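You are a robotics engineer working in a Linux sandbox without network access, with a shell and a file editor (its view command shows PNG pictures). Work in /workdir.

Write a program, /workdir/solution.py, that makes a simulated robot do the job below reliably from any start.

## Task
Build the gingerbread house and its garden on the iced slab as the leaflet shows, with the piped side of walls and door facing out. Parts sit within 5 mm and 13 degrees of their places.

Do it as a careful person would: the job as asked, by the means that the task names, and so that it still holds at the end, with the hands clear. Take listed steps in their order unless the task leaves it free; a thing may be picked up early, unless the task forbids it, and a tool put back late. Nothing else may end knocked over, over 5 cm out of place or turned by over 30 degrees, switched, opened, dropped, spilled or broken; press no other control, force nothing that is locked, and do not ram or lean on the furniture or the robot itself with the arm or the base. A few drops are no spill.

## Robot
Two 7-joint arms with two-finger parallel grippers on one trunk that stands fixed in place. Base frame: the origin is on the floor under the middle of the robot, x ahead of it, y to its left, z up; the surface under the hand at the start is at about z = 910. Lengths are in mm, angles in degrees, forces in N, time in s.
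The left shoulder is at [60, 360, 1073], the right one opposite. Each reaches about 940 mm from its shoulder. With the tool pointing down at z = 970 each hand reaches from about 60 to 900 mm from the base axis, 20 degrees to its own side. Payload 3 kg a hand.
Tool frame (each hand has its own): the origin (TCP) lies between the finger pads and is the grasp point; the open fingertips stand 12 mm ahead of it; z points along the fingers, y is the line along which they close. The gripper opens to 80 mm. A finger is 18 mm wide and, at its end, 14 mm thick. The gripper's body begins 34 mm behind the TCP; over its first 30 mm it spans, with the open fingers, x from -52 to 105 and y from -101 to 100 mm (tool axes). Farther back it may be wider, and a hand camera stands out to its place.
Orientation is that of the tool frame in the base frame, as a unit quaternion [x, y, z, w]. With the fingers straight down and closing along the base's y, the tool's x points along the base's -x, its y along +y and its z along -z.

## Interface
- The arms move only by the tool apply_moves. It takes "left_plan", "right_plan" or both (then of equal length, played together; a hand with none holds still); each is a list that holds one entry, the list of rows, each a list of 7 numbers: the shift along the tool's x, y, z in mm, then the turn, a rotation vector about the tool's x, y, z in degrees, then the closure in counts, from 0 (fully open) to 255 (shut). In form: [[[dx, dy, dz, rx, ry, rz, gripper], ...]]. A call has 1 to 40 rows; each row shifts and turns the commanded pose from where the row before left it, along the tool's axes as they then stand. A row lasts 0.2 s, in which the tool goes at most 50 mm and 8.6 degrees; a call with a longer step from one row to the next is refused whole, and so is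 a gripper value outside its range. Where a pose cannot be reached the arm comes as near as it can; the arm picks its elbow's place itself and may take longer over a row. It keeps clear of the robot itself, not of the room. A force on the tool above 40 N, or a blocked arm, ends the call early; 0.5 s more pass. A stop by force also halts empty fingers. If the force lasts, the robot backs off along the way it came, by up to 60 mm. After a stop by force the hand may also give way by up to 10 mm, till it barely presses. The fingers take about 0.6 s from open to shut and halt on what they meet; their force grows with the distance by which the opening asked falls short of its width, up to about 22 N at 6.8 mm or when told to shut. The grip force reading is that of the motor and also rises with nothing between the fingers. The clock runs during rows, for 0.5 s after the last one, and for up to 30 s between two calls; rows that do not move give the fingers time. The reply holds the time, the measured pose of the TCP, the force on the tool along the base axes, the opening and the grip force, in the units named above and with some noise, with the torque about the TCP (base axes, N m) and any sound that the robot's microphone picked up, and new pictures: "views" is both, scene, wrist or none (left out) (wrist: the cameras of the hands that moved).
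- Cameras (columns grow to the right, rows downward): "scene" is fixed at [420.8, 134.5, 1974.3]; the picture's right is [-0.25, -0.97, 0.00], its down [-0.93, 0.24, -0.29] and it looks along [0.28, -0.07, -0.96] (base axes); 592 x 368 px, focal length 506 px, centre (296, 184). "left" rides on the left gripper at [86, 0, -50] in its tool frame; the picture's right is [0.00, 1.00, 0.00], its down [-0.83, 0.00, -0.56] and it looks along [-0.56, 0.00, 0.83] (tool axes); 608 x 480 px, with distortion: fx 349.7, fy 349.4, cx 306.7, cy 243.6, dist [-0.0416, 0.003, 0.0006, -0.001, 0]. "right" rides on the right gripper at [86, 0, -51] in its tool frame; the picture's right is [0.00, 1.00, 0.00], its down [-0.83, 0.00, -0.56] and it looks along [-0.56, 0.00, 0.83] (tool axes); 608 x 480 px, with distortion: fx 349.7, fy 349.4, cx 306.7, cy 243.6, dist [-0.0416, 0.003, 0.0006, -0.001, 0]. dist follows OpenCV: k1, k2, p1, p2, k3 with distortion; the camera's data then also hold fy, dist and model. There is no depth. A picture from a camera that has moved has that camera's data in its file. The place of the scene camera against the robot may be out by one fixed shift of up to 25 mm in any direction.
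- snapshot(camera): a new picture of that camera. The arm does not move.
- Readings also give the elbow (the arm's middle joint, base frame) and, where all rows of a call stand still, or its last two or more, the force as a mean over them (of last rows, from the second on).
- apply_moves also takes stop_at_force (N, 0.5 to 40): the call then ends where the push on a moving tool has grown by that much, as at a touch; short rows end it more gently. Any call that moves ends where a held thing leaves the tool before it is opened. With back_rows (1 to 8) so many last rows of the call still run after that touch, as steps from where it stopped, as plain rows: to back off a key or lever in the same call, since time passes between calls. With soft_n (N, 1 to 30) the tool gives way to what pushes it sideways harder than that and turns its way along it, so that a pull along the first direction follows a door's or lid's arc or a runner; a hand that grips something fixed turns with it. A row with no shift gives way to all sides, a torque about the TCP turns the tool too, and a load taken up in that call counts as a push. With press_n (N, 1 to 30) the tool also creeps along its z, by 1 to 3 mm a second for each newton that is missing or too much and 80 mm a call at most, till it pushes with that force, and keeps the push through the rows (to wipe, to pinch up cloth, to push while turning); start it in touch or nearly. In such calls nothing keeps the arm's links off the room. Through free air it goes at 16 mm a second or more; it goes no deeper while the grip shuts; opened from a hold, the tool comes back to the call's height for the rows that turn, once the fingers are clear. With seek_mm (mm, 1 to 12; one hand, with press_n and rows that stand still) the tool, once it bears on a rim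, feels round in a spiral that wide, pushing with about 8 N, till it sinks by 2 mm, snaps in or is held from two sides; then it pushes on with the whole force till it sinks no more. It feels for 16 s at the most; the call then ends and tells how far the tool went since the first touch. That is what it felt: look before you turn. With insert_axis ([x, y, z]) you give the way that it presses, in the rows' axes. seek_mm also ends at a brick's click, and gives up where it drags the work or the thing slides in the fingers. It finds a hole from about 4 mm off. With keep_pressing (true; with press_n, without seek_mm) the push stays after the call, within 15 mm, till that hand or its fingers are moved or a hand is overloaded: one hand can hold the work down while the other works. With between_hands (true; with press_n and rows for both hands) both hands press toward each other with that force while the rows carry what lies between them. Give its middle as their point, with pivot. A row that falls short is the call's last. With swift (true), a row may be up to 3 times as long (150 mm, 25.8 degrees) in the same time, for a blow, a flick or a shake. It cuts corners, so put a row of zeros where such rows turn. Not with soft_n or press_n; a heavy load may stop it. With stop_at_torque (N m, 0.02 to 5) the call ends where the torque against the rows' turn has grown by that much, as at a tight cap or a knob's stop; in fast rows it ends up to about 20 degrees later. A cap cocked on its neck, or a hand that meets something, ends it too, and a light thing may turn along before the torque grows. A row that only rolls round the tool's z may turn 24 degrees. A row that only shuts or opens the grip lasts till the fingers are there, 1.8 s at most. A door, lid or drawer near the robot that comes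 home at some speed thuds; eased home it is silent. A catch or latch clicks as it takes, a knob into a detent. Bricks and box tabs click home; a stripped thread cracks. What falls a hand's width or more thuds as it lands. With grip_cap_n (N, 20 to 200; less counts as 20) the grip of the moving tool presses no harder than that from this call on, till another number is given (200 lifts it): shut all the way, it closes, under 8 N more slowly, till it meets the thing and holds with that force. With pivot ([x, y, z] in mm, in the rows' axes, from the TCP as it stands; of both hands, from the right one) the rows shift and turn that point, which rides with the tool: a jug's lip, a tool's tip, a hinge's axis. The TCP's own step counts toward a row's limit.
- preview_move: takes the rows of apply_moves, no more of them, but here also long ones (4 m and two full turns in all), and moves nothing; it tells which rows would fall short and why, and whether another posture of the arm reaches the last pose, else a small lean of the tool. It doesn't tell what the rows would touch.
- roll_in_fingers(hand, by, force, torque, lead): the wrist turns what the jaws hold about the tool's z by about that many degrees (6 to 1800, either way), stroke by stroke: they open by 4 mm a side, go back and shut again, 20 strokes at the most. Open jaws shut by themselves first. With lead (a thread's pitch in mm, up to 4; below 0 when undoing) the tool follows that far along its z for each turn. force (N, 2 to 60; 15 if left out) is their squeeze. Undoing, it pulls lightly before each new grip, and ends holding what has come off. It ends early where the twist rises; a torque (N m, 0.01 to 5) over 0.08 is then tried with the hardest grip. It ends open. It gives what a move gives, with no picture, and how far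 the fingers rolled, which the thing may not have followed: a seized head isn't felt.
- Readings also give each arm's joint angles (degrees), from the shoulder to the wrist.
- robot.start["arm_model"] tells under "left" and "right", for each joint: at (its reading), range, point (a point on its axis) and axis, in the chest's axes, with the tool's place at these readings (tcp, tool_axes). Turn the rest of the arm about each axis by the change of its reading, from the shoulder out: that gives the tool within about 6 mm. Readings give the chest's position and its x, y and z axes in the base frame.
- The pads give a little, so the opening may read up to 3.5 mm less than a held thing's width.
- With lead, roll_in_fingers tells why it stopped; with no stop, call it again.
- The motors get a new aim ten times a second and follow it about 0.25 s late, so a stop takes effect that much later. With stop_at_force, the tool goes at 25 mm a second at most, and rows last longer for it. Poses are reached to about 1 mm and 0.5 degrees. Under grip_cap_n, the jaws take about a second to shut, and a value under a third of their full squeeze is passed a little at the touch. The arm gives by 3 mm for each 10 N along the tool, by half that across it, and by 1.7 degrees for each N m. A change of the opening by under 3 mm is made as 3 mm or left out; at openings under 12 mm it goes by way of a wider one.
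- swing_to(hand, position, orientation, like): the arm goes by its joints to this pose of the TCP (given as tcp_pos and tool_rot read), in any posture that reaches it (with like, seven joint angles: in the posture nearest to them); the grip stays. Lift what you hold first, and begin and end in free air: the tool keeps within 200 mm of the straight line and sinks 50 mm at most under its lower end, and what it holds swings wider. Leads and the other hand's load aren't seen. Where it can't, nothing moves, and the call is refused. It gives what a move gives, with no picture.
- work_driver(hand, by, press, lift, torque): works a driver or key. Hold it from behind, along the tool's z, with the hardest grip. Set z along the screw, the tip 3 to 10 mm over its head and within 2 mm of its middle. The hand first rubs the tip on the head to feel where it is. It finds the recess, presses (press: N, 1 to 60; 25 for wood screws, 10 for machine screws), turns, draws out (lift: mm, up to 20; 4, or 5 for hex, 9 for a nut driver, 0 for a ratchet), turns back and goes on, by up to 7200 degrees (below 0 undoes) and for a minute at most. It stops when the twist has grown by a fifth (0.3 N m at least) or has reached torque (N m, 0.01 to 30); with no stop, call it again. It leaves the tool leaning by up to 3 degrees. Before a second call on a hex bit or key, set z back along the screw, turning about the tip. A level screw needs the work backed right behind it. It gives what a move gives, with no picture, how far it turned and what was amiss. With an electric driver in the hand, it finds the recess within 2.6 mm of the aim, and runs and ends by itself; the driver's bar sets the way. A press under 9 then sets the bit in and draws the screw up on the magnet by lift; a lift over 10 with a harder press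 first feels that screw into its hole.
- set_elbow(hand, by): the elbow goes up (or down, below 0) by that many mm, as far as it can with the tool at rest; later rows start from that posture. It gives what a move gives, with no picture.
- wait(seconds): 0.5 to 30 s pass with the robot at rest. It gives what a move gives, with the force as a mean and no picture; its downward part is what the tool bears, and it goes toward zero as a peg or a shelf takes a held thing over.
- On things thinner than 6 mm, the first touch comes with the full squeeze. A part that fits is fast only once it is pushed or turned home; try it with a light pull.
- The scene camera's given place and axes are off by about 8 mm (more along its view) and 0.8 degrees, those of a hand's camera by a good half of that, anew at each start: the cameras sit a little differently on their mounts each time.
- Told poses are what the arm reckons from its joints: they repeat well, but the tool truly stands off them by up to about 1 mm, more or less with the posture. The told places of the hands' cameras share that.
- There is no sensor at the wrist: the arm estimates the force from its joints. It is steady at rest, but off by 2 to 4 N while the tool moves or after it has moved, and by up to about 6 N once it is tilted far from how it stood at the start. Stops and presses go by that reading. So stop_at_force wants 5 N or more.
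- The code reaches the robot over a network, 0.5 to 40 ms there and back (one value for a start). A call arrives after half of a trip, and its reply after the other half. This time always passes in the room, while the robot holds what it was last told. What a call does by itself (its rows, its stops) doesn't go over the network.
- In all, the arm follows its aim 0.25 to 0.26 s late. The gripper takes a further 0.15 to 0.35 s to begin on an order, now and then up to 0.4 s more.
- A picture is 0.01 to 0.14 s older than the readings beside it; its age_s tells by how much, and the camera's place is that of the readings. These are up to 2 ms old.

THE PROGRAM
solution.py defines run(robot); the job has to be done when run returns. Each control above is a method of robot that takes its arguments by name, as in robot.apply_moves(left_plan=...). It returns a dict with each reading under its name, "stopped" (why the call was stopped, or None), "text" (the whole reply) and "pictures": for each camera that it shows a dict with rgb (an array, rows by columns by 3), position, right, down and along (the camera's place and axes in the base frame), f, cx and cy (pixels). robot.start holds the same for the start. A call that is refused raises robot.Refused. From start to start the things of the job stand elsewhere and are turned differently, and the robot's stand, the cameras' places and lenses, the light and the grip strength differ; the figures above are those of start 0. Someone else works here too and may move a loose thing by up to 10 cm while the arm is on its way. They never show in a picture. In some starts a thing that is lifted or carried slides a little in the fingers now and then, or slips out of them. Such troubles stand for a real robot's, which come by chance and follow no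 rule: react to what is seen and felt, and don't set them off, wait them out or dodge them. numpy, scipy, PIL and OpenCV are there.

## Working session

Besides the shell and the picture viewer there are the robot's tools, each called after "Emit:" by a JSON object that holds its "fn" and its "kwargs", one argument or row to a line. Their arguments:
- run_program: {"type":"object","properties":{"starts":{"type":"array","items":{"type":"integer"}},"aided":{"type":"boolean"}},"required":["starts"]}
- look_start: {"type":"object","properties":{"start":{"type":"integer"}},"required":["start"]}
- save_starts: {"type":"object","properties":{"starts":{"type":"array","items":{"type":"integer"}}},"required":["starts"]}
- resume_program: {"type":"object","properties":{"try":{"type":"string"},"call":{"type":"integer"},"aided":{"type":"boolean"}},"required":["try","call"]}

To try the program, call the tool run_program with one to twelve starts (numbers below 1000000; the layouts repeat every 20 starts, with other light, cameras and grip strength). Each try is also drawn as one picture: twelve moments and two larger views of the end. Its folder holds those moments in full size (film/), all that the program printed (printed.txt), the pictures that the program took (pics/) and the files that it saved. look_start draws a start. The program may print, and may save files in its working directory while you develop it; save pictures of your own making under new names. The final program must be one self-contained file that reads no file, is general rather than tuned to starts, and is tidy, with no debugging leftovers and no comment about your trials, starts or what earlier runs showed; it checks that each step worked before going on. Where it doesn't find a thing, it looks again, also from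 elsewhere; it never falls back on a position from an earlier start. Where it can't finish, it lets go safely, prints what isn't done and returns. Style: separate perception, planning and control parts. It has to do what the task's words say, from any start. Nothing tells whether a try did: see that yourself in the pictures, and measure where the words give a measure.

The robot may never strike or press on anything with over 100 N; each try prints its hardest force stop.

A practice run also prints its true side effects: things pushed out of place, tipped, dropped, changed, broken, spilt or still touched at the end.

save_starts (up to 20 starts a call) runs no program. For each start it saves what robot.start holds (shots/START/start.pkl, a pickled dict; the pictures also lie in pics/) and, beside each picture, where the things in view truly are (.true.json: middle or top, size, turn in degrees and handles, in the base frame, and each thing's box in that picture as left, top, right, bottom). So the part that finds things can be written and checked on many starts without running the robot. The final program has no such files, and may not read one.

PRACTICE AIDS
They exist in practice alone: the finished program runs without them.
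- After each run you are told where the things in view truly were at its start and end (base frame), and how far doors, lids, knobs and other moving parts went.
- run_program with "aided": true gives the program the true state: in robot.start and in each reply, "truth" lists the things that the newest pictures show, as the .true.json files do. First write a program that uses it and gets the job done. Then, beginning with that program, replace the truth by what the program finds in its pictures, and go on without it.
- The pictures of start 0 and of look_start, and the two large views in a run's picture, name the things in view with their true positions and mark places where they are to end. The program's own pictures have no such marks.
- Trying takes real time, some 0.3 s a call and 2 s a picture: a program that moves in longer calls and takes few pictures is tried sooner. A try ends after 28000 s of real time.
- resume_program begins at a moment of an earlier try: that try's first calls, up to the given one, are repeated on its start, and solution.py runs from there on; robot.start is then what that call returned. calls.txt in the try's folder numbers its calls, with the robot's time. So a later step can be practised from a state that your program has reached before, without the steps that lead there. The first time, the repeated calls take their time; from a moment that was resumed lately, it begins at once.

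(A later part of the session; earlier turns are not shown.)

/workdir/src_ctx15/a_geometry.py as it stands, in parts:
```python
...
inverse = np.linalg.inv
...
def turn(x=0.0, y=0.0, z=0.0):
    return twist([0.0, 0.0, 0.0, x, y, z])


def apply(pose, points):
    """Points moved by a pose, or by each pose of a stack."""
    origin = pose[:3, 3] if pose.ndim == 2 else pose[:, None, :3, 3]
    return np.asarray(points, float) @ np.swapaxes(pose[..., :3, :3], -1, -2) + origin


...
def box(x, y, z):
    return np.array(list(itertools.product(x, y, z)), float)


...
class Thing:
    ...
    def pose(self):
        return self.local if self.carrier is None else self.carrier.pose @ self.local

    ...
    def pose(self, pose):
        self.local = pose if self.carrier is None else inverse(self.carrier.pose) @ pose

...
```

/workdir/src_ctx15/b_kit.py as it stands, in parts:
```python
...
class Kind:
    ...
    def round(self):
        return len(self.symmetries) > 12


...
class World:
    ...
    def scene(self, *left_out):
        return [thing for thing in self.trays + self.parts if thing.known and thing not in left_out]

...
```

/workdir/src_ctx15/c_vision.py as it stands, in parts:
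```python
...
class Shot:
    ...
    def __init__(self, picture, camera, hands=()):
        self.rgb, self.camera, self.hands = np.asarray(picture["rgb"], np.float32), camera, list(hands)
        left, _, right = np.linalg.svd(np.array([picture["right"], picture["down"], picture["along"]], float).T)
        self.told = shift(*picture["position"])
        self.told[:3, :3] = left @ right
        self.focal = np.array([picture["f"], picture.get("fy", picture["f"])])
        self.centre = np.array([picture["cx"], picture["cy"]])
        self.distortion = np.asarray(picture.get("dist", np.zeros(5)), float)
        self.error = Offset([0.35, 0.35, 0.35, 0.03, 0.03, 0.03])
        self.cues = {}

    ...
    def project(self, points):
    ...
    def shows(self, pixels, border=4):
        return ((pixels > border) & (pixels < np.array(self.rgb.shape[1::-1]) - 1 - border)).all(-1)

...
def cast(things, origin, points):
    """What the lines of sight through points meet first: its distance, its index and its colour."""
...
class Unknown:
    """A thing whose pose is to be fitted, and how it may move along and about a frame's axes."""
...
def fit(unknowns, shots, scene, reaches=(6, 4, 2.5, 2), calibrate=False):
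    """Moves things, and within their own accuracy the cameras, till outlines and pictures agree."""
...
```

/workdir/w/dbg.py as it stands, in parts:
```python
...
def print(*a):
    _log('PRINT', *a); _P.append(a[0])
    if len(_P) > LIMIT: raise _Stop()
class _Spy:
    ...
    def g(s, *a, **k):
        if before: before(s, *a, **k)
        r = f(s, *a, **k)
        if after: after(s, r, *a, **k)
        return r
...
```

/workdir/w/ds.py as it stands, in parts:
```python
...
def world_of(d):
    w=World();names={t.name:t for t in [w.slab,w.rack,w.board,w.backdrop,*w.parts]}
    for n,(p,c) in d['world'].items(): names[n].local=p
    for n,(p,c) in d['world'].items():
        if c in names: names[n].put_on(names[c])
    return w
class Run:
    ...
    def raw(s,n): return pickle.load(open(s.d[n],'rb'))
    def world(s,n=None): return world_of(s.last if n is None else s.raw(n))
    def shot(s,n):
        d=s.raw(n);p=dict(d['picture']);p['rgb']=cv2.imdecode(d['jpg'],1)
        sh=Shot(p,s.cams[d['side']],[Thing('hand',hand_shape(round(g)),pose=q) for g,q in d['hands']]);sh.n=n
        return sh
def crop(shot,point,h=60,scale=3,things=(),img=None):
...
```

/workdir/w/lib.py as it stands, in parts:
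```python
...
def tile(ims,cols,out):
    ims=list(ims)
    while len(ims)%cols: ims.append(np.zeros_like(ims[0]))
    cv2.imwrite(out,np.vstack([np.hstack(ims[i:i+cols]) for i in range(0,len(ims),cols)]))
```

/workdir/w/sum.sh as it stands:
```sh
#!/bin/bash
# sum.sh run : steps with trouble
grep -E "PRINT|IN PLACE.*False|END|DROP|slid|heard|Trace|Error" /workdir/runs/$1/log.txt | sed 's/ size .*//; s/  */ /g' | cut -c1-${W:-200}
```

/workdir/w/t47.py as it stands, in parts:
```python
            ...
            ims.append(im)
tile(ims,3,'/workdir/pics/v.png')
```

Emit:
{"fn": "run_program", "kwargs": {
  "starts": [171,162,154,156],
  "aided": true
}}

```text
start 171: the program ran to its end; ended at 1863 s after 1122 calls; force stops 0; side effects: none; picture: runs/037_start171/film.png
truly, at the start (base frame, mm): iced cake slab middle [672.0, 137.0, 919.0], turned -90.0 degrees; plain gable wall middle [799.0, 525.0, 968.0], turned -91.0 degrees; star gable wall middle [754.0, 526.0, 968.0], turned -91.0 degrees; gingerbread side wall middle [709.0, 528.0, 950.0], turned -91.0 degrees; gingerbread roof panel middle [764.0, -89.0, 944.0], turned -93.0 degrees; gingerbread fence middle [619.0, 530.0, 941.0], turned -91.0 degrees; peppermint stick middle [656.0, -78.0, 953.0], turned -93.0 degrees; gingerbread side wall middle [664.0, 529.0, 950.0], turned -91.0 degrees; gingerbread roof panel middle [760.0, -173.0, 944.0], turned -93.0 degrees; gingerbread fence middle [574.0, 531.0, 941.0], turned -91.0 degrees; peppermint stick middle [654.0, -128.0, 953.0], turned -93.0 degrees; wafer roll middle [698.0, 19.0, 934.0], turned 93.0 degrees; chocolate door middle [645.0, 394.0, 947.0], turned -91.0 degrees; gingerbread chimney middle [647.0,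 -258.0, 977.0], turned -93.0 degrees; green tree biscuit middle [795.0, 390.0, 956.0], turned -91.0 degrees; white tree biscuit middle [720.0, 392.0, 961.0], turned -91.0 degrees
truly, at the end (base frame, mm): iced cake slab middle [672.0, 137.0, 919.0], turned -90.0 degrees; plain gable wall middle [758.0, 137.0, 966.0], turned -90.0 degrees; star gable wall middle [674.0, 138.0, 966.0], turned -90.0 degrees; gingerbread side wall middle [716.0, 183.0, 948.0], turned 180.0 degrees; gingerbread roof panel middle [716.0, 177.0, 1003.0], turned -91.0 degrees; gingerbread fence middle [568.0, 211.0, 939.0], turned -90.0 degrees; peppermint stick middle [567.0, 163.0, 951.0], turned -49.0 degrees; gingerbread side wall middle [716.0, 91.0, 948.0], turned 0.0 degrees; gingerbread roof panel middle [717.0, 98.0, 1003.0], turned 89.0 degrees; gingerbread fence middle [568.0, 63.0, 939.0], turned 90.0 degrees; peppermint stick middle [568.0, 112.0, 951.0], turned -153.0 degrees; wafer roll middle [717.0, 137.0, 1014.0], turned 89.0 degrees; chocolate door middle [663.0, 137.0, 945.0], turned -91.0 degrees; gingerbread chimney middle [726.0, 52.0, 975.0], turned 90.0 degrees; green tree biscuit middle [637.0, 232.0, 954.0], turned -89.0 degrees; white tree biscuit middle [637.0, 231.0, 959.0], turned 0.0 degrees
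2 prints; ['The house and its garden stand.']

start 162: the program ran to its end; ended at 1785 s after 1135 calls; force stops 0; side effects: none; picture: runs/037_start162/film.png
truly, at the start (base frame, mm): iced cake slab middle [722.0, -63.0, 919.0], turned -91.0 degrees; plain gable wall middle [860.0, 339.0, 968.0], turned -84.0 degrees; star gable wall middle [815.0, 334.0, 968.0], turned -84.0 degrees; gingerbread side wall middle [770.0, 329.0, 950.0], turned -84.0 degrees; gingerbread roof panel middle [825.0, -280.0, 944.0], turned -90.0 degrees; gingerbread fence middle [681.0, 319.0, 941.0], turned -84.0 degrees; peppermint stick middle [717.0, -275.0, 953.0], turned -90.0 degrees; gingerbread side wall middle [725.0, 324.0, 950.0], turned -84.0 degrees; gingerbread roof panel middle [825.0, -365.0, 944.0], turned -90.0 degrees; gingerbread fence middle [636.0, 314.0, 941.0], turned -84.0 degrees; peppermint stick middle [717.0, -325.0, 953.0], turned -90.0 degrees; wafer roll middle [628.0, -154.0, 934.0], turned -54.0 degrees; chocolate door middle [725.0, 188.0, 947.0], turned -84.0 degrees; gingerbread chimney middle [717.0, -455.0, 977.0], turned -90.0 degrees; green tree biscuit middle [874.0, 205.0, 956.0], turned -84.0 degrees; white tree biscuit middle [800.0, 196.0, 961.0], turned -84.0 degrees
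truly, at the end (base frame, mm): iced cake slab middle [710.0, -50.0, 919.0], turned -91.0 degrees; plain gable wall middle [797.0, -52.0, 966.0], turned -91.0 degrees; star gable wall middle [712.0, -50.0, 966.0], turned -91.0 degrees; gingerbread roof panel middle [755.0, -11.0, 1003.0], turned -91.0 degrees; gingerbread fence middle [606.0, 25.0, 939.0], turned 89.0 degrees; peppermint stick middle [606.0, -23.0, 951.0], turned 50.0 degrees; gingerbread side wall middle [753.0, -97.0, 948.0], turned -1.0 degrees; gingerbread roof panel middle [754.0, -91.0, 1003.0], turned -91.0 degrees; gingerbread fence middle [605.0, -122.0, 939.0], turned -91.0 degrees; peppermint stick middle [606.0, -74.0, 951.0], turned 32.0 degrees; wafer roll middle [753.0, -51.0, 1014.0], turned 89.0 degrees; chocolate door middle [701.0, -50.0, 945.0], turned -91.0 degrees; gingerbread chimney middle [762.0, -138.0, 975.0], turned 179.0 degrees; green tree biscuit middle [675.0, 44.0, 954.0], turned -91.0 degrees; white tree biscuit middle [676.0, 43.0, 959.0], turned -1.0 degrees; red gumdrop middle [656.0, -89.0, 932.0], turned 153.0 degrees
2 prints; ['The house and its garden stand.']

start 154: the program ran to its end; ended at 1972 s after 1217 calls; force stops 0; side effects: none; picture: runs/037_start154/film.png
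truly, at the start (base frame, mm): iced cake slab middle [725.0, 27.0, 919.0], turned -94.0 degrees; plain gable wall middle [788.0, 430.0, 968.0], turned -85.0 degrees; star gable wall middle [744.0, 426.0, 968.0], turned -85.0 degrees; gingerbread side wall middle [699.0, 422.0, 950.0], turned -85.0 degrees; gingerbread roof panel middle [764.0, -187.0, 944.0], turned -88.0 degrees; gingerbread fence middle [609.0, 415.0, 941.0], turned -85.0 degrees; peppermint stick middle [655.0, -185.0, 953.0], turned -88.0 degrees; gingerbread side wall middle [654.0, 419.0, 950.0], turned -85.0 degrees; gingerbread roof panel middle [766.0, -272.0, 944.0], turned -88.0 degrees; gingerbread fence middle [564.0, 412.0, 941.0], turned -85.0 degrees; peppermint stick middle [657.0, -235.0, 953.0], turned -88.0 degrees; wafer roll middle [692.0, -462.0, 916.0], turned -26.0 degrees; chocolate door middle [650.0, 283.0, 947.0], turned -85.0 degrees; gingerbread chimney middle [661.0, -365.0, 977.0], turned -88.0 degrees; green tree biscuit middle [799.0, 295.0, 956.0], turned -85.0 degrees; white tree biscuit middle [724.0, 289.0, 961.0], turned -85.0 degrees
truly, at the end (base frame, mm): iced cake slab middle [717.0, 29.0, 919.0], turned -94.0 degrees; plain gable wall middle [804.0, 23.0, 966.0], turned -94.0 degrees; star gable wall middle [719.0, 28.0, 966.0], turned -94.0 degrees; gingerbread side wall middle [763.0, 72.0, 948.0], turned 176.0 degrees; gingerbread roof panel middle [763.0, 65.0, 1003.0], turned -94.0 degrees; gingerbread fence middle [618.0, 109.0, 939.0], turned 86.0 degrees; peppermint stick middle [615.0, 62.0, 951.0], turned 38.0 degrees; gingerbread side wall middle [758.0, -21.0, 948.0], turned -4.0 degrees; gingerbread roof panel middle [759.0, -14.0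, 1003.0], turned -94.0 degrees; gingerbread fence middle [609.0, -38.0, 939.0], turned 86.0 degrees; peppermint stick middle [612.0, 9.0, 951.0], turned 23.0 degrees; wafer roll middle [761.0, 26.0, 1014.0], turned -94.0 degrees; chocolate door middle [708.0, 30.0, 945.0], turned -94.0 degrees; gingerbread chimney middle [766.0, -61.0, 975.0], turned 176.0 degrees; green tree biscuit middle [688.0, 124.0, 954.0], turned -93.0 degrees; white tree biscuit middle [688.0, 124.0, 959.0], turned -4.0 degrees
5 prints; ['The house and its garden stand.']

start 156: the program ran to its end; ended at 1734 s after 1111 calls; force stops 0; side effects: none; picture: runs/037_start156/film.png
truly, at the start (base frame, mm): iced cake slab middle [781.0, 70.0, 919.0], turned -91.0 degrees; plain gable wall middle [858.0, 443.0, 968.0], turned -86.0 degrees; star gable wall middle [813.0, 440.0, 968.0], turned -86.0 degrees; gingerbread side wall middle [769.0, 436.0, 950.0], turned -86.0 degrees; gingerbread roof panel middle [792.0, -166.0, 944.0], turned -87.0 degrees; gingerbread fence middle [679.0, 429.0, 941.0], turned -86.0 degrees; peppermint stick middle [684.0, -167.0, 953.0], turned -87.0 degrees; gingerbread side wall middle [724.0, 433.0, 950.0], turned -86.0 degrees; gingerbread roof panel middle [797.0, -251.0, 944.0], turned -87.0 degrees; gingerbread fence middle [634.0, 426.0, 941.0], turned -86.0 degrees; peppermint stick middle [687.0, -217.0, 953.0], turned -87.0 degrees; wafer roll middle [812.0, -298.0, 928.0], turned 96.0 degrees; chocolate door middle [719.0, 297.0, 947.0], turned -86.0 degrees; gingerbread chimney middle [694.0, -347.0, 977.0], turned -87.0 degrees; green tree biscuit middle [869.0, 308.0, 956.0], turned -86.0 degrees; white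 tree biscuit middle [794.0, 303.0, 961.0], turned -86.0 degrees
truly, at the end (base frame, mm): iced cake slab middle [768.0, 84.0, 919.0], turned -88.0 degrees; plain gable wall middle [855.0, 87.0, 966.0], turned 92.0 degrees; star gable wall middle [771.0, 84.0, 966.0], turned -88.0 degrees; gingerbread side wall middle [811.0, 131.0, 948.0], turned -178.0 degrees; gingerbread roof panel middle [810.0, 125.0, 1003.0], turned -88.0 degrees; gingerbread fence middle [662.0, 154.0, 939.0], turned 92.0 degrees; peppermint stick middle [664.0, 107.0, 951.0], turned 88.0 degrees; gingerbread side wall middle [814.0, 40.0, 948.0], turned 2.0 degrees; gingerbread roof panel middle [814.0, 46.0, 1003.0], turned 92.0 degrees; gingerbread fence middle [667.0, 6.0, 939.0], turned 92.0 degrees; peppermint stick middle [665.0, 55.0, 951.0], turned -17.0 degrees; wafer roll middle [813.0, 86.0, 1014.0], turned 92.0 degrees; chocolate door middle [760.0, 83.0, 945.0], turned -88.0 degrees; gingerbread chimney middle [825.0, -1.0, 975.0], turned 2.0 degrees; green tree biscuit middle [729.0, 176.0, 954.0], turned -88.0 degrees; white tree biscuit middle [730.0, 176.0, 959.0], turned 2.0 degrees
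1 prints; ['The house and its garden stand.']
```

```bash
cd /workdir; for r in 171 162 154 156; do echo == $r; w/sum.sh 037_start$r; grep -E "plain gable" runs/037_start$r/log.txt | grep -E "recognise|plan|IN PLACE" | cut -c1-230 | head -4; done; ls runs/037_start171 | grep -v -E "^s[0-9t]"; ls runs/037_start171/film
```

```text
== 171
[729 278s] PRINT Setback (lowering the white tree): it stopped 6 mm and 0 degrees from its place.
[1122 431s] PRINT The house and its garden stand.
[1122 431s] END 1863.0
[161 83s]   recognise [48, 49] plain gable 0.74 233/302 38/374 36/315 220/229 37/309 36/368 233/302 [798.96 525.98 968.61] x [-1.    0.03 -0.  ] z [-0. -0.  1.] belief-truth [-0.04  0.98  0.61] size [126.0, 7.0, 93.0]
[171 93s]   recognise [52, 53, 54] plain gable 0.74 351/458 351/458 353/458 340/459 109/390 86/354 105/386 111/416 348/458 333/353 351/458 332/353 79/387 77/394 31/286 64/510 61/468 55/559 351/458 [798.77 525.8  968.64] x [-1.    
[171 113s]   recognise [52, 53, 54] plain gable 0.75 332/353 332/353 351/458 332/353 333/353 331/353 351/458 332/353 72/322 60/469 48/554 351/458 [798.75 525.79 968.71] x [-1.    0.03 -0.  ] z [-0. -0.  1.] belief-truth [-0.25  0.
[171 115s]   plan plain gable | left g0.0 c0.0 gap25 at[ 0.  0. 72.] z[ 0.  0. -1.] | left g0.0 c0.0 gap25 at[ 0.  0. 72.] z[ 0.  0. -1.]
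== 162
[162 83s] slid slab [-104. 16. 0.] [-99.52 13.51 0. ] -1.1401297061016877
[177 87s] slid rack [-24. 0. 0.] [-21.43 -2.73 -0. ] 4.8605737363257715
[548 133s] PRINT Setback (set in the left roof panel): the right hand has lost its hold.
[921 279s] slid slab [91.74 -1.78 -0. ] [-13.21 11.81 -0. ] -1.134481581039284
[1135 345s] PRINT The house and its garden stand.
[1135 345s] END 1784.8
[148 81s]   recognise [48, 49] plain gable 0.95 236/292 40/345 35/285 218/230 33/285 38/344 236/292 [859.57 337.66 967.89] x [-0.99 -0.11 -0.  ] z [-0.  0.  1.] belief-truth [-0.43 -1.34 -0.11] size [126.0, 7.0, 93.0]
[181 89s]   recognise [55, 56] plain gable 0.96 219/229 35/283 31/348 237/291 [837.54 332.18 968.05] x [-1.   -0.09 -0.  ] z [-0.  0.  1.] belief-truth [ 0.54 -0.82  0.05] size [126.0, 7.0, 93.0]
[181 89s]   plan plain gable | left g0.2 c1.2 gap19 at[ 0.  0. 72.] z[ 0.02 -0.26 -0.97] | left g0.2 c0.5 gap25 at[ 0.  0. 72.] z[-0.01 -0.26 -0.97]
[230 93s]   IN PLACE plain gable True [0.67 0.07] [ 0.34  0.44 -0.38] belief-truth [-0.56 -0.86  0.12] size [126.0, 7.0, 93.0]
== 154
[98 67s] slid slab [-64. 8. 0.] [-33.17 4.34 -0. ] -3.8577331538468576
[110 69s] slid slab [-32. 0. 0.] [-42. 4.78 -0. ] -3.6831259200742408
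[123 71s] slid slab [-24. 0. 0.] [-59.08 5.11 -0. ] -3.380929141326408
[538 140s] PRINT Setback (lowering the wafer roll): it is not seen in the fingers.
[542 140s] PRINT Setback (set in the wafer roll): it slipped out of the fingers.
[951 284s] slid slab [51.19 -3.01 -0. ] [-7.67 1.98 -0. ] -3.547215941349883
[1032 315s] PRINT Setback (lowering the left fence): the left hand has lost its hold.
[1035 315s] PRINT Setback (set in the left fence): it slipped out of the fingers.
[1217 397s] PRINT The house and its garden stand.
[1217 397s] END 1971.5
[85 64s]   recognise [34, 35] plain gable 0.93 237/294 34/358 23/291 215/230 26/289 39/358 237/294 [788.77 429.71 968.33] x [-1.   -0.08 -0.  ] z [-0.  0.  1.] belief-truth [ 0.77 -0.29  0.33] size [126.0, 7.0, 93.0]
[127 74s]   recognise [42, 43] plain gable 0.93 215/231 29/302 26/358 234/295 [788.67 429.84 968.28] x [-1.   -0.08 -0.  ] z [-0. -0.  1.] belief-truth [ 0.67 -0.16  0.28] size [126.0, 7.0, 93.0]
[127 74s]   plan plain gable | left g0.2 c0.2 gap25 at[ 0.  0. 72.] z[ 0.02 -0.26 -0.97] | left g0.2 c0.0 gap25 at[ 0.  0. 72.] z[-0.02 -0.26 -0.97]
[165 78s]   IN PLACE plain gable True [0.84 0.33] [ 0.63  0.49 -0.26] belief-truth [-0.07  0.2   0.24] size [126.0, 7.0, 93.0]
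== 156
[141 80s] slid slab [-96. 16. 0.] [-72.17 7.3 0. ] 1.3643014239127358
[155 83s] slid slab [-24. 8. 0.] [-82.12 9.65 0. ] 1.508696791840383
[169 84s] slid slab [-16. 0. 0.] [-91.12 10.19 0. ] 2.0365765222342698
[185 88s] slid rack [-24. 0. 0.] [-28.78 -1.35 0. ] 3.8856793374576473
[907 205s] slid slab [82.66 2.91 -0. ] [-12.93 12.96 -0. ] 1.5780328104519794
[1111 271s] PRINT The house and its garden stand.
[1111 271s] END 1734.3
[117 68s]   recognise [41, 42] plain gable 0.71 238/294 21/368 18/308 221/230 23/312 25/374 238/294 [858.74 442.58 967.98] x [-1.   -0.07 -0.  ] z [-0.  0.  1.] belief-truth [ 0.74 -0.42 -0.02] size [126.0, 7.0, 93.0]
[127 77s]   recognise [45, 46, 47] plain gable 0.76 359/429 360/429 361/429 360/427 66/392 51/400 87/444 145/437 354/426 346/371 359/429 345/371 37/338 29/358 23/360 25/499 100/481 73/382 346/371 [859.04 442.68 968.27] x [1.   0.0
[189 90s]   recognise [57, 58] plain gable 0.68 234/294 25/380 23/326 218/230 [830.75 441.59 968.09] x [1.   0.07 0.  ] z [-0.  0.  1.] belief-truth [ 0.75 -0.41  0.09] size [126.0, 7.0, 93.0]
[189 90s]   plan plain gable | left g0.2 c1.5 gap25 at[ 0.  0. 72.] z[-0.02  0.26 -0.97] | left g0.2 c0.0 gap25 at[ 0.  0. 72.] z[ 0.01 -0.26 -0.97]
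calls.txt
film
film.png
log.txt
moves.txt
pics
printed.txt
solution.py
00_0s.png
01_43s.png
02_132s.png
03_201s.png
04_287s.png
05_422s.png
06_646s.png
07_891s.png
08_1101s.png
09_1295s.png
10_1600s.png
11_1863s.png
```

View /workdir/runs/037_start171/film.png

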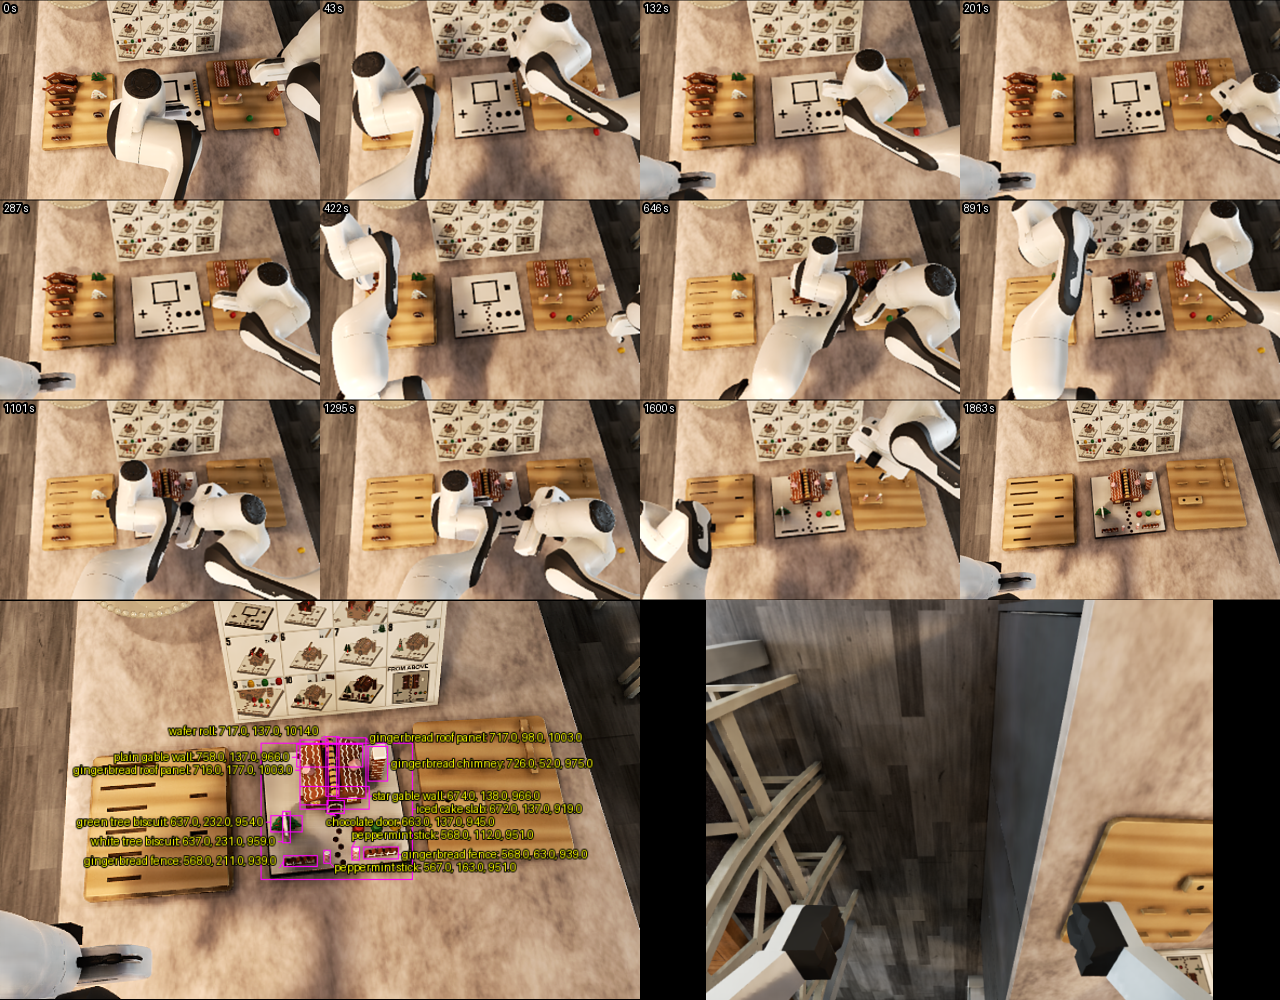

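```bash
cd /workdir; for r in runs/0[123]*; do [ -f $r/log.txt ] && echo "$r $(grep -E 'recognise.*plain gable' $r/log.txt | head -4 | sed -E 's/.*plain gable ([0-9.]+) .* x \[ *(-?[0-9.]+).*/\1:\2/' | tr '\n' ' ')"; done | grep ':' ; cd w; cat > t48.py <<'EOF'
from ds import *
ims=[]
for run in sys.argv[1:]:
    r=Run(run);best={}
    for n in sorted(r.d):
        d=r.raw(n)
        if 'plain gable' not in d['world']: continue
        w=world_of(d);g=w.parts[0];eye=np.array(d['picture']['position'])
        key=d['world']['plain gable'][1]
        if key not in('rack','slab'): continue
        tray=w.rack if key=='rack' else w.slab
        sh=r.shot(n)
        if not sh.shows(sh.project(g.middle),50) or apply(inverse(sh.pose),g.middle)[2]<50: continue
        v=eye-g.middle;s=(v@tray.pose[:3,0])/np.linalg.norm(v)**1.5
        for sign in (1,-1):
            if sign*s>best.get((key,sign),(-9,))[0]: best[key,sign]=(sign*s,n,g.middle)
    for k in sorted(best):
        print(run,k,best[k]);im=cv2.resize(crop(r.shot(best[k][1]),best[k][2],110,3),(300,300),interpolation=cv2.INTER_AREA)
        cv2.putText(im,f'{run[-3:]} {k}',(3,14),0,.5,(0,255,255),1);ims.append(im)
tile(ims,4,'/workdir/pics/v.png')
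EOF
python t48.py 037_start171 037_start156 037_start162
```

```text
runs/016_start101 0.95:-1. 0.29:-0.99 0.95:-0.97 
runs/016_start106 0.96:-1. 0.79:0.97 0.95:-0.97 
runs/017_start107 0.94:-1. 
runs/017_start111 0.96:-1. 
runs/019_start102 0.96:-1. 
runs/019_start113 0.96:-0.99 
runs/023_start122 0.95:-1. 
runs/023_start131 0.96:-1. 
runs/023_start139 0.94:-0.99 
runs/024_start121 0.95:-1. 
runs/024_start123 0.91:-0.98 0.93:-0.98 
runs/024_start126 0.97:-1. 
runs/024_start128 0.93:-1. 
runs/027_start123 0.91:-0.98 
runs/027_start129 0.94:-1. 
runs/027_start134 0.93:-1. 
runs/027_start135 0.96:-1. 
runs/027_start136 0.97:-1. 0.93:-0.97 0.92:-0.97 
runs/028_start140 0.95:-0.96 0.93:-0.96 
runs/028_start143 0.94:-0.98 0.93:-0.98 
runs/028_start144 0.96:-1. 0.96:-1. 
runs/028_start149 0.93:-1. 0.93:-1. 
runs/028_start155 0.96:-1. 0.97:-1. 
runs/035_start130 0.96:-1. 0.96:-1. 
runs/035_start132 0.98:-1. 0.97:-1. 
runs/035_start137 0.97:-0.99 0.97:-0.99 
runs/035_start138 0.96:-1. 0.96:-1. 0.29:-0.96 0.42:-0.81 
runs/035_start145 0.96:-1. 
runs/036_start150 0.98:-1. 0.96:-1. 
runs/036_start151 0.22:-0.99 0.85:-1. 
runs/036_start152 0.69:1. 0.74:-1. 0.74:1. 0.74:1. 
runs/036_start153 0.82:0.99 0.96:-0.99 
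runs/037_start154 0.93:-1. 0.93:-1. 
runs/037_start156 0.71:-1. 0.76:1. 0.68:1. 
runs/037_start162 0.95:-0.99 0.96:-1. 
runs/037_start171 0.74:-1. 0.74:-1. 0.75:-1. 
037_start171 ('rack', -1) (np.float64(0.03661155027867192), 48, array([795.38, 523.92, 968.5 ]))
037_start171 ('rack', 1) (np.float64(-0.0006934664543893348), 55, array([798.75, 525.79, 968.71]))
037_start171 ('slab', -1) (np.float64(0.05893758559499612), 158, array([758.83, 137.6 , 965.54]))
037_start171 ('slab', 1) (np.float64(0.039422677774297685), 171, array([758.6 , 137.9 , 965.54]))
037_start156 ('rack', -1) (np.float64(0.03712138312525095), 55, array([835.35, 443.34, 968.27]))
037_start156 ('rack', 1) (np.float64(1.5869851405994003e-05), 59, array([830.75, 441.59, 968.09]))
037_start156 ('slab', -1) (np.float64(0.06822574961146757), 156, array([776.93,  84.26, 966.11]))
037_start156 ('slab', 1) (np.float64(0.06250986603461597), 92, array([776.64,  83.71, 966.11]))
037_start162 ('rack', -1) (np.float64(0.03977601405409349), 54, array([834.04, 337.33, 967.89]))
037_start162 ('rack', 1) (np.float64(-0.00021767933490726409), 57, array([837.54, 332.18, 968.05]))
037_start162 ('slab', -1) (np.float64(0.05604236703978745), 108, array([710.36, -50.65, 966.12]))
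037_start162 ('slab', 1) (np.float64(0.054828228262769174), 90, array([709.92, -50.99, 966.12]))
```

View /workdir/pics/v.png

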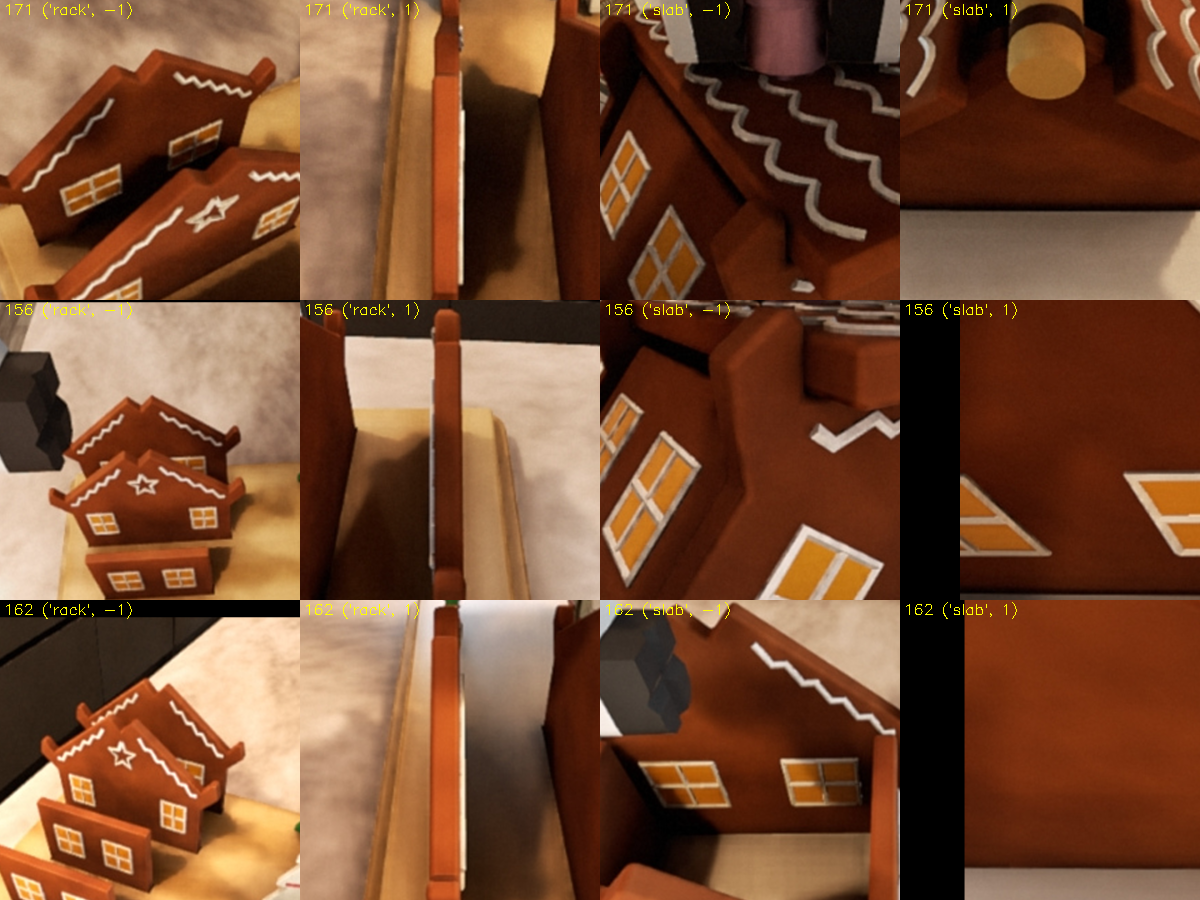

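```bash
cd /workdir/w
cat > t49.py <<'EOF'
"rectified faces of a flat part: RUN part shots"
from ds import *
ims=[]
for spec in sys.argv[1:]:
    run,name,n,flip=spec.split(':');n=int(n)
    r=Run(run);w=r.world(n);p=[q for q in w.parts if q.name==name][0];sh=r.shot(n)
    p.colours=p.colours[:1]
    u=Unknown(p,[2,2,2,2,2,2]);fit([u],[sh],w.scene(),(5,3,2));print(spec,u.matched,u.expected,u.offset.value)
    if apply(inverse(p.pose),sh.pose[:3,3])[0]>0: p.pose=p.pose@turn(z=180)
    k=.22;ys,zs=np.arange(-66,66,k),np.arange(96,-2,-k)
    g=np.dstack([np.full((len(zs),len(ys)),-4.),*np.meshgrid(ys,zs)])
    im=np.uint8(np.clip(cv2.remap(sh.rgb,*np.float32(np.moveaxis(sh.project(apply(p.pose,g.reshape(-1,3))).reshape(*g.shape[:2],2),-1,0)),cv2.INTER_CUBIC)*1.2,0,255)[:,:,::-1]).copy()
    for y in range(-60,61,10):
        for z in range(0,96,10): cv2.circle(im,(int((y+66)/k),int((96-z)/k)),1,(255,255,0),-1)
    if flip=='m':
        for c,cor in p.shape.pieces:
            if c!=p.colours[0]: cv2.polylines(im,[cv2.convexHull(np.int32(np.c_[(cor[:,1]+66)/k,(96-cor[:,2])/k]))],True,(0,255,0),1)
    ims.append(im)
tile(ims,2,'/workdir/pics/v.png')
EOF
python - <<'EOF'
import sys;sys.path.insert(0,'.')
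from ds import *
for run in ('037_start162','037_start171','037_start154'):
    r=Run(run)
    for k in (0,1):
        L=[]
        for n in sorted(r.d)[:130]:
            d=r.raw(n);w=world_of(d);g=w.parts[k]
            if not g.known: continue
            sh=r.shot(n);P=apply(g.pose,box((0,),(-60,60),(10,85)))
            if not sh.shows(sh.project(P)).all() or apply(inverse(sh.pose),g.middle)[2]<50: continue
            v=sh.pose[:3,3]-g.middle
            if v[0]>0: continue
            vis=(cast([g,*w.scene(g),*sh.hands],sh.pose[:3,3],apply(g.pose,box((0,),range(-40,41,10),range(20,70,10))))[1]==0).mean()
            L.append((round(abs(v@g.pose[:3,0])/np.linalg.norm(v)**2*1000*vis**2,2),n))
        print(run,k,sorted(L)[::-1][:4])
EOF
```

```text
037_start162 0 [(np.float64(3.41), 108), (np.float64(2.84), 102), (np.float64(2.73), 100), (np.float64(2.2), 56)]
037_start162 1 [(np.float64(2.81), 119), (np.float64(2.81), 117), (np.float64(2.81), 115), (np.float64(2.81), 113)]
037_start171 0 [(np.float64(3.16), 94), (np.float64(3.15), 108), (np.float64(2.79), 86), (np.float64(2.77), 102)]
037_start171 1 [(np.float64(2.72), 119), (np.float64(2.72), 117), (np.float64(2.72), 115), (np.float64(2.72), 113)]
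037_start154 0 [(np.float64(3.58), 87), (np.float64(3.42), 85), (np.float64(3.36), 93), (np.float64(2.41), 65)]
037_start154 1 [(np.float64(2.77), 104), (np.float64(2.77), 102), (np.float64(2.77), 100), (np.float64(2.76), 98)]
```

```bash
cd /workdir/w; python t49.py "037_start162:plain gable:108:m" "037_start154:plain gable:87:m" "037_start162:star gable:119:m" "037_start154:star gable:104:m"
```

```text
037_start162:plain gable:108:m 65 78 [-0.92  0.34  0.49  0.26 -0.64  0.24]
037_start154:plain gable:87:m 49 54 [-1.76 -1.21  1.62 -0.45 -0.97 -0.42]
037_start162:star gable:119:m 43 44 [ 0.38 -0.12  0.19 -0.31  0.45  0.11]
037_start154:star gable:104:m 40 42 [ 0.13 -0.2   0.58  0.05  0.11  0.73]
```

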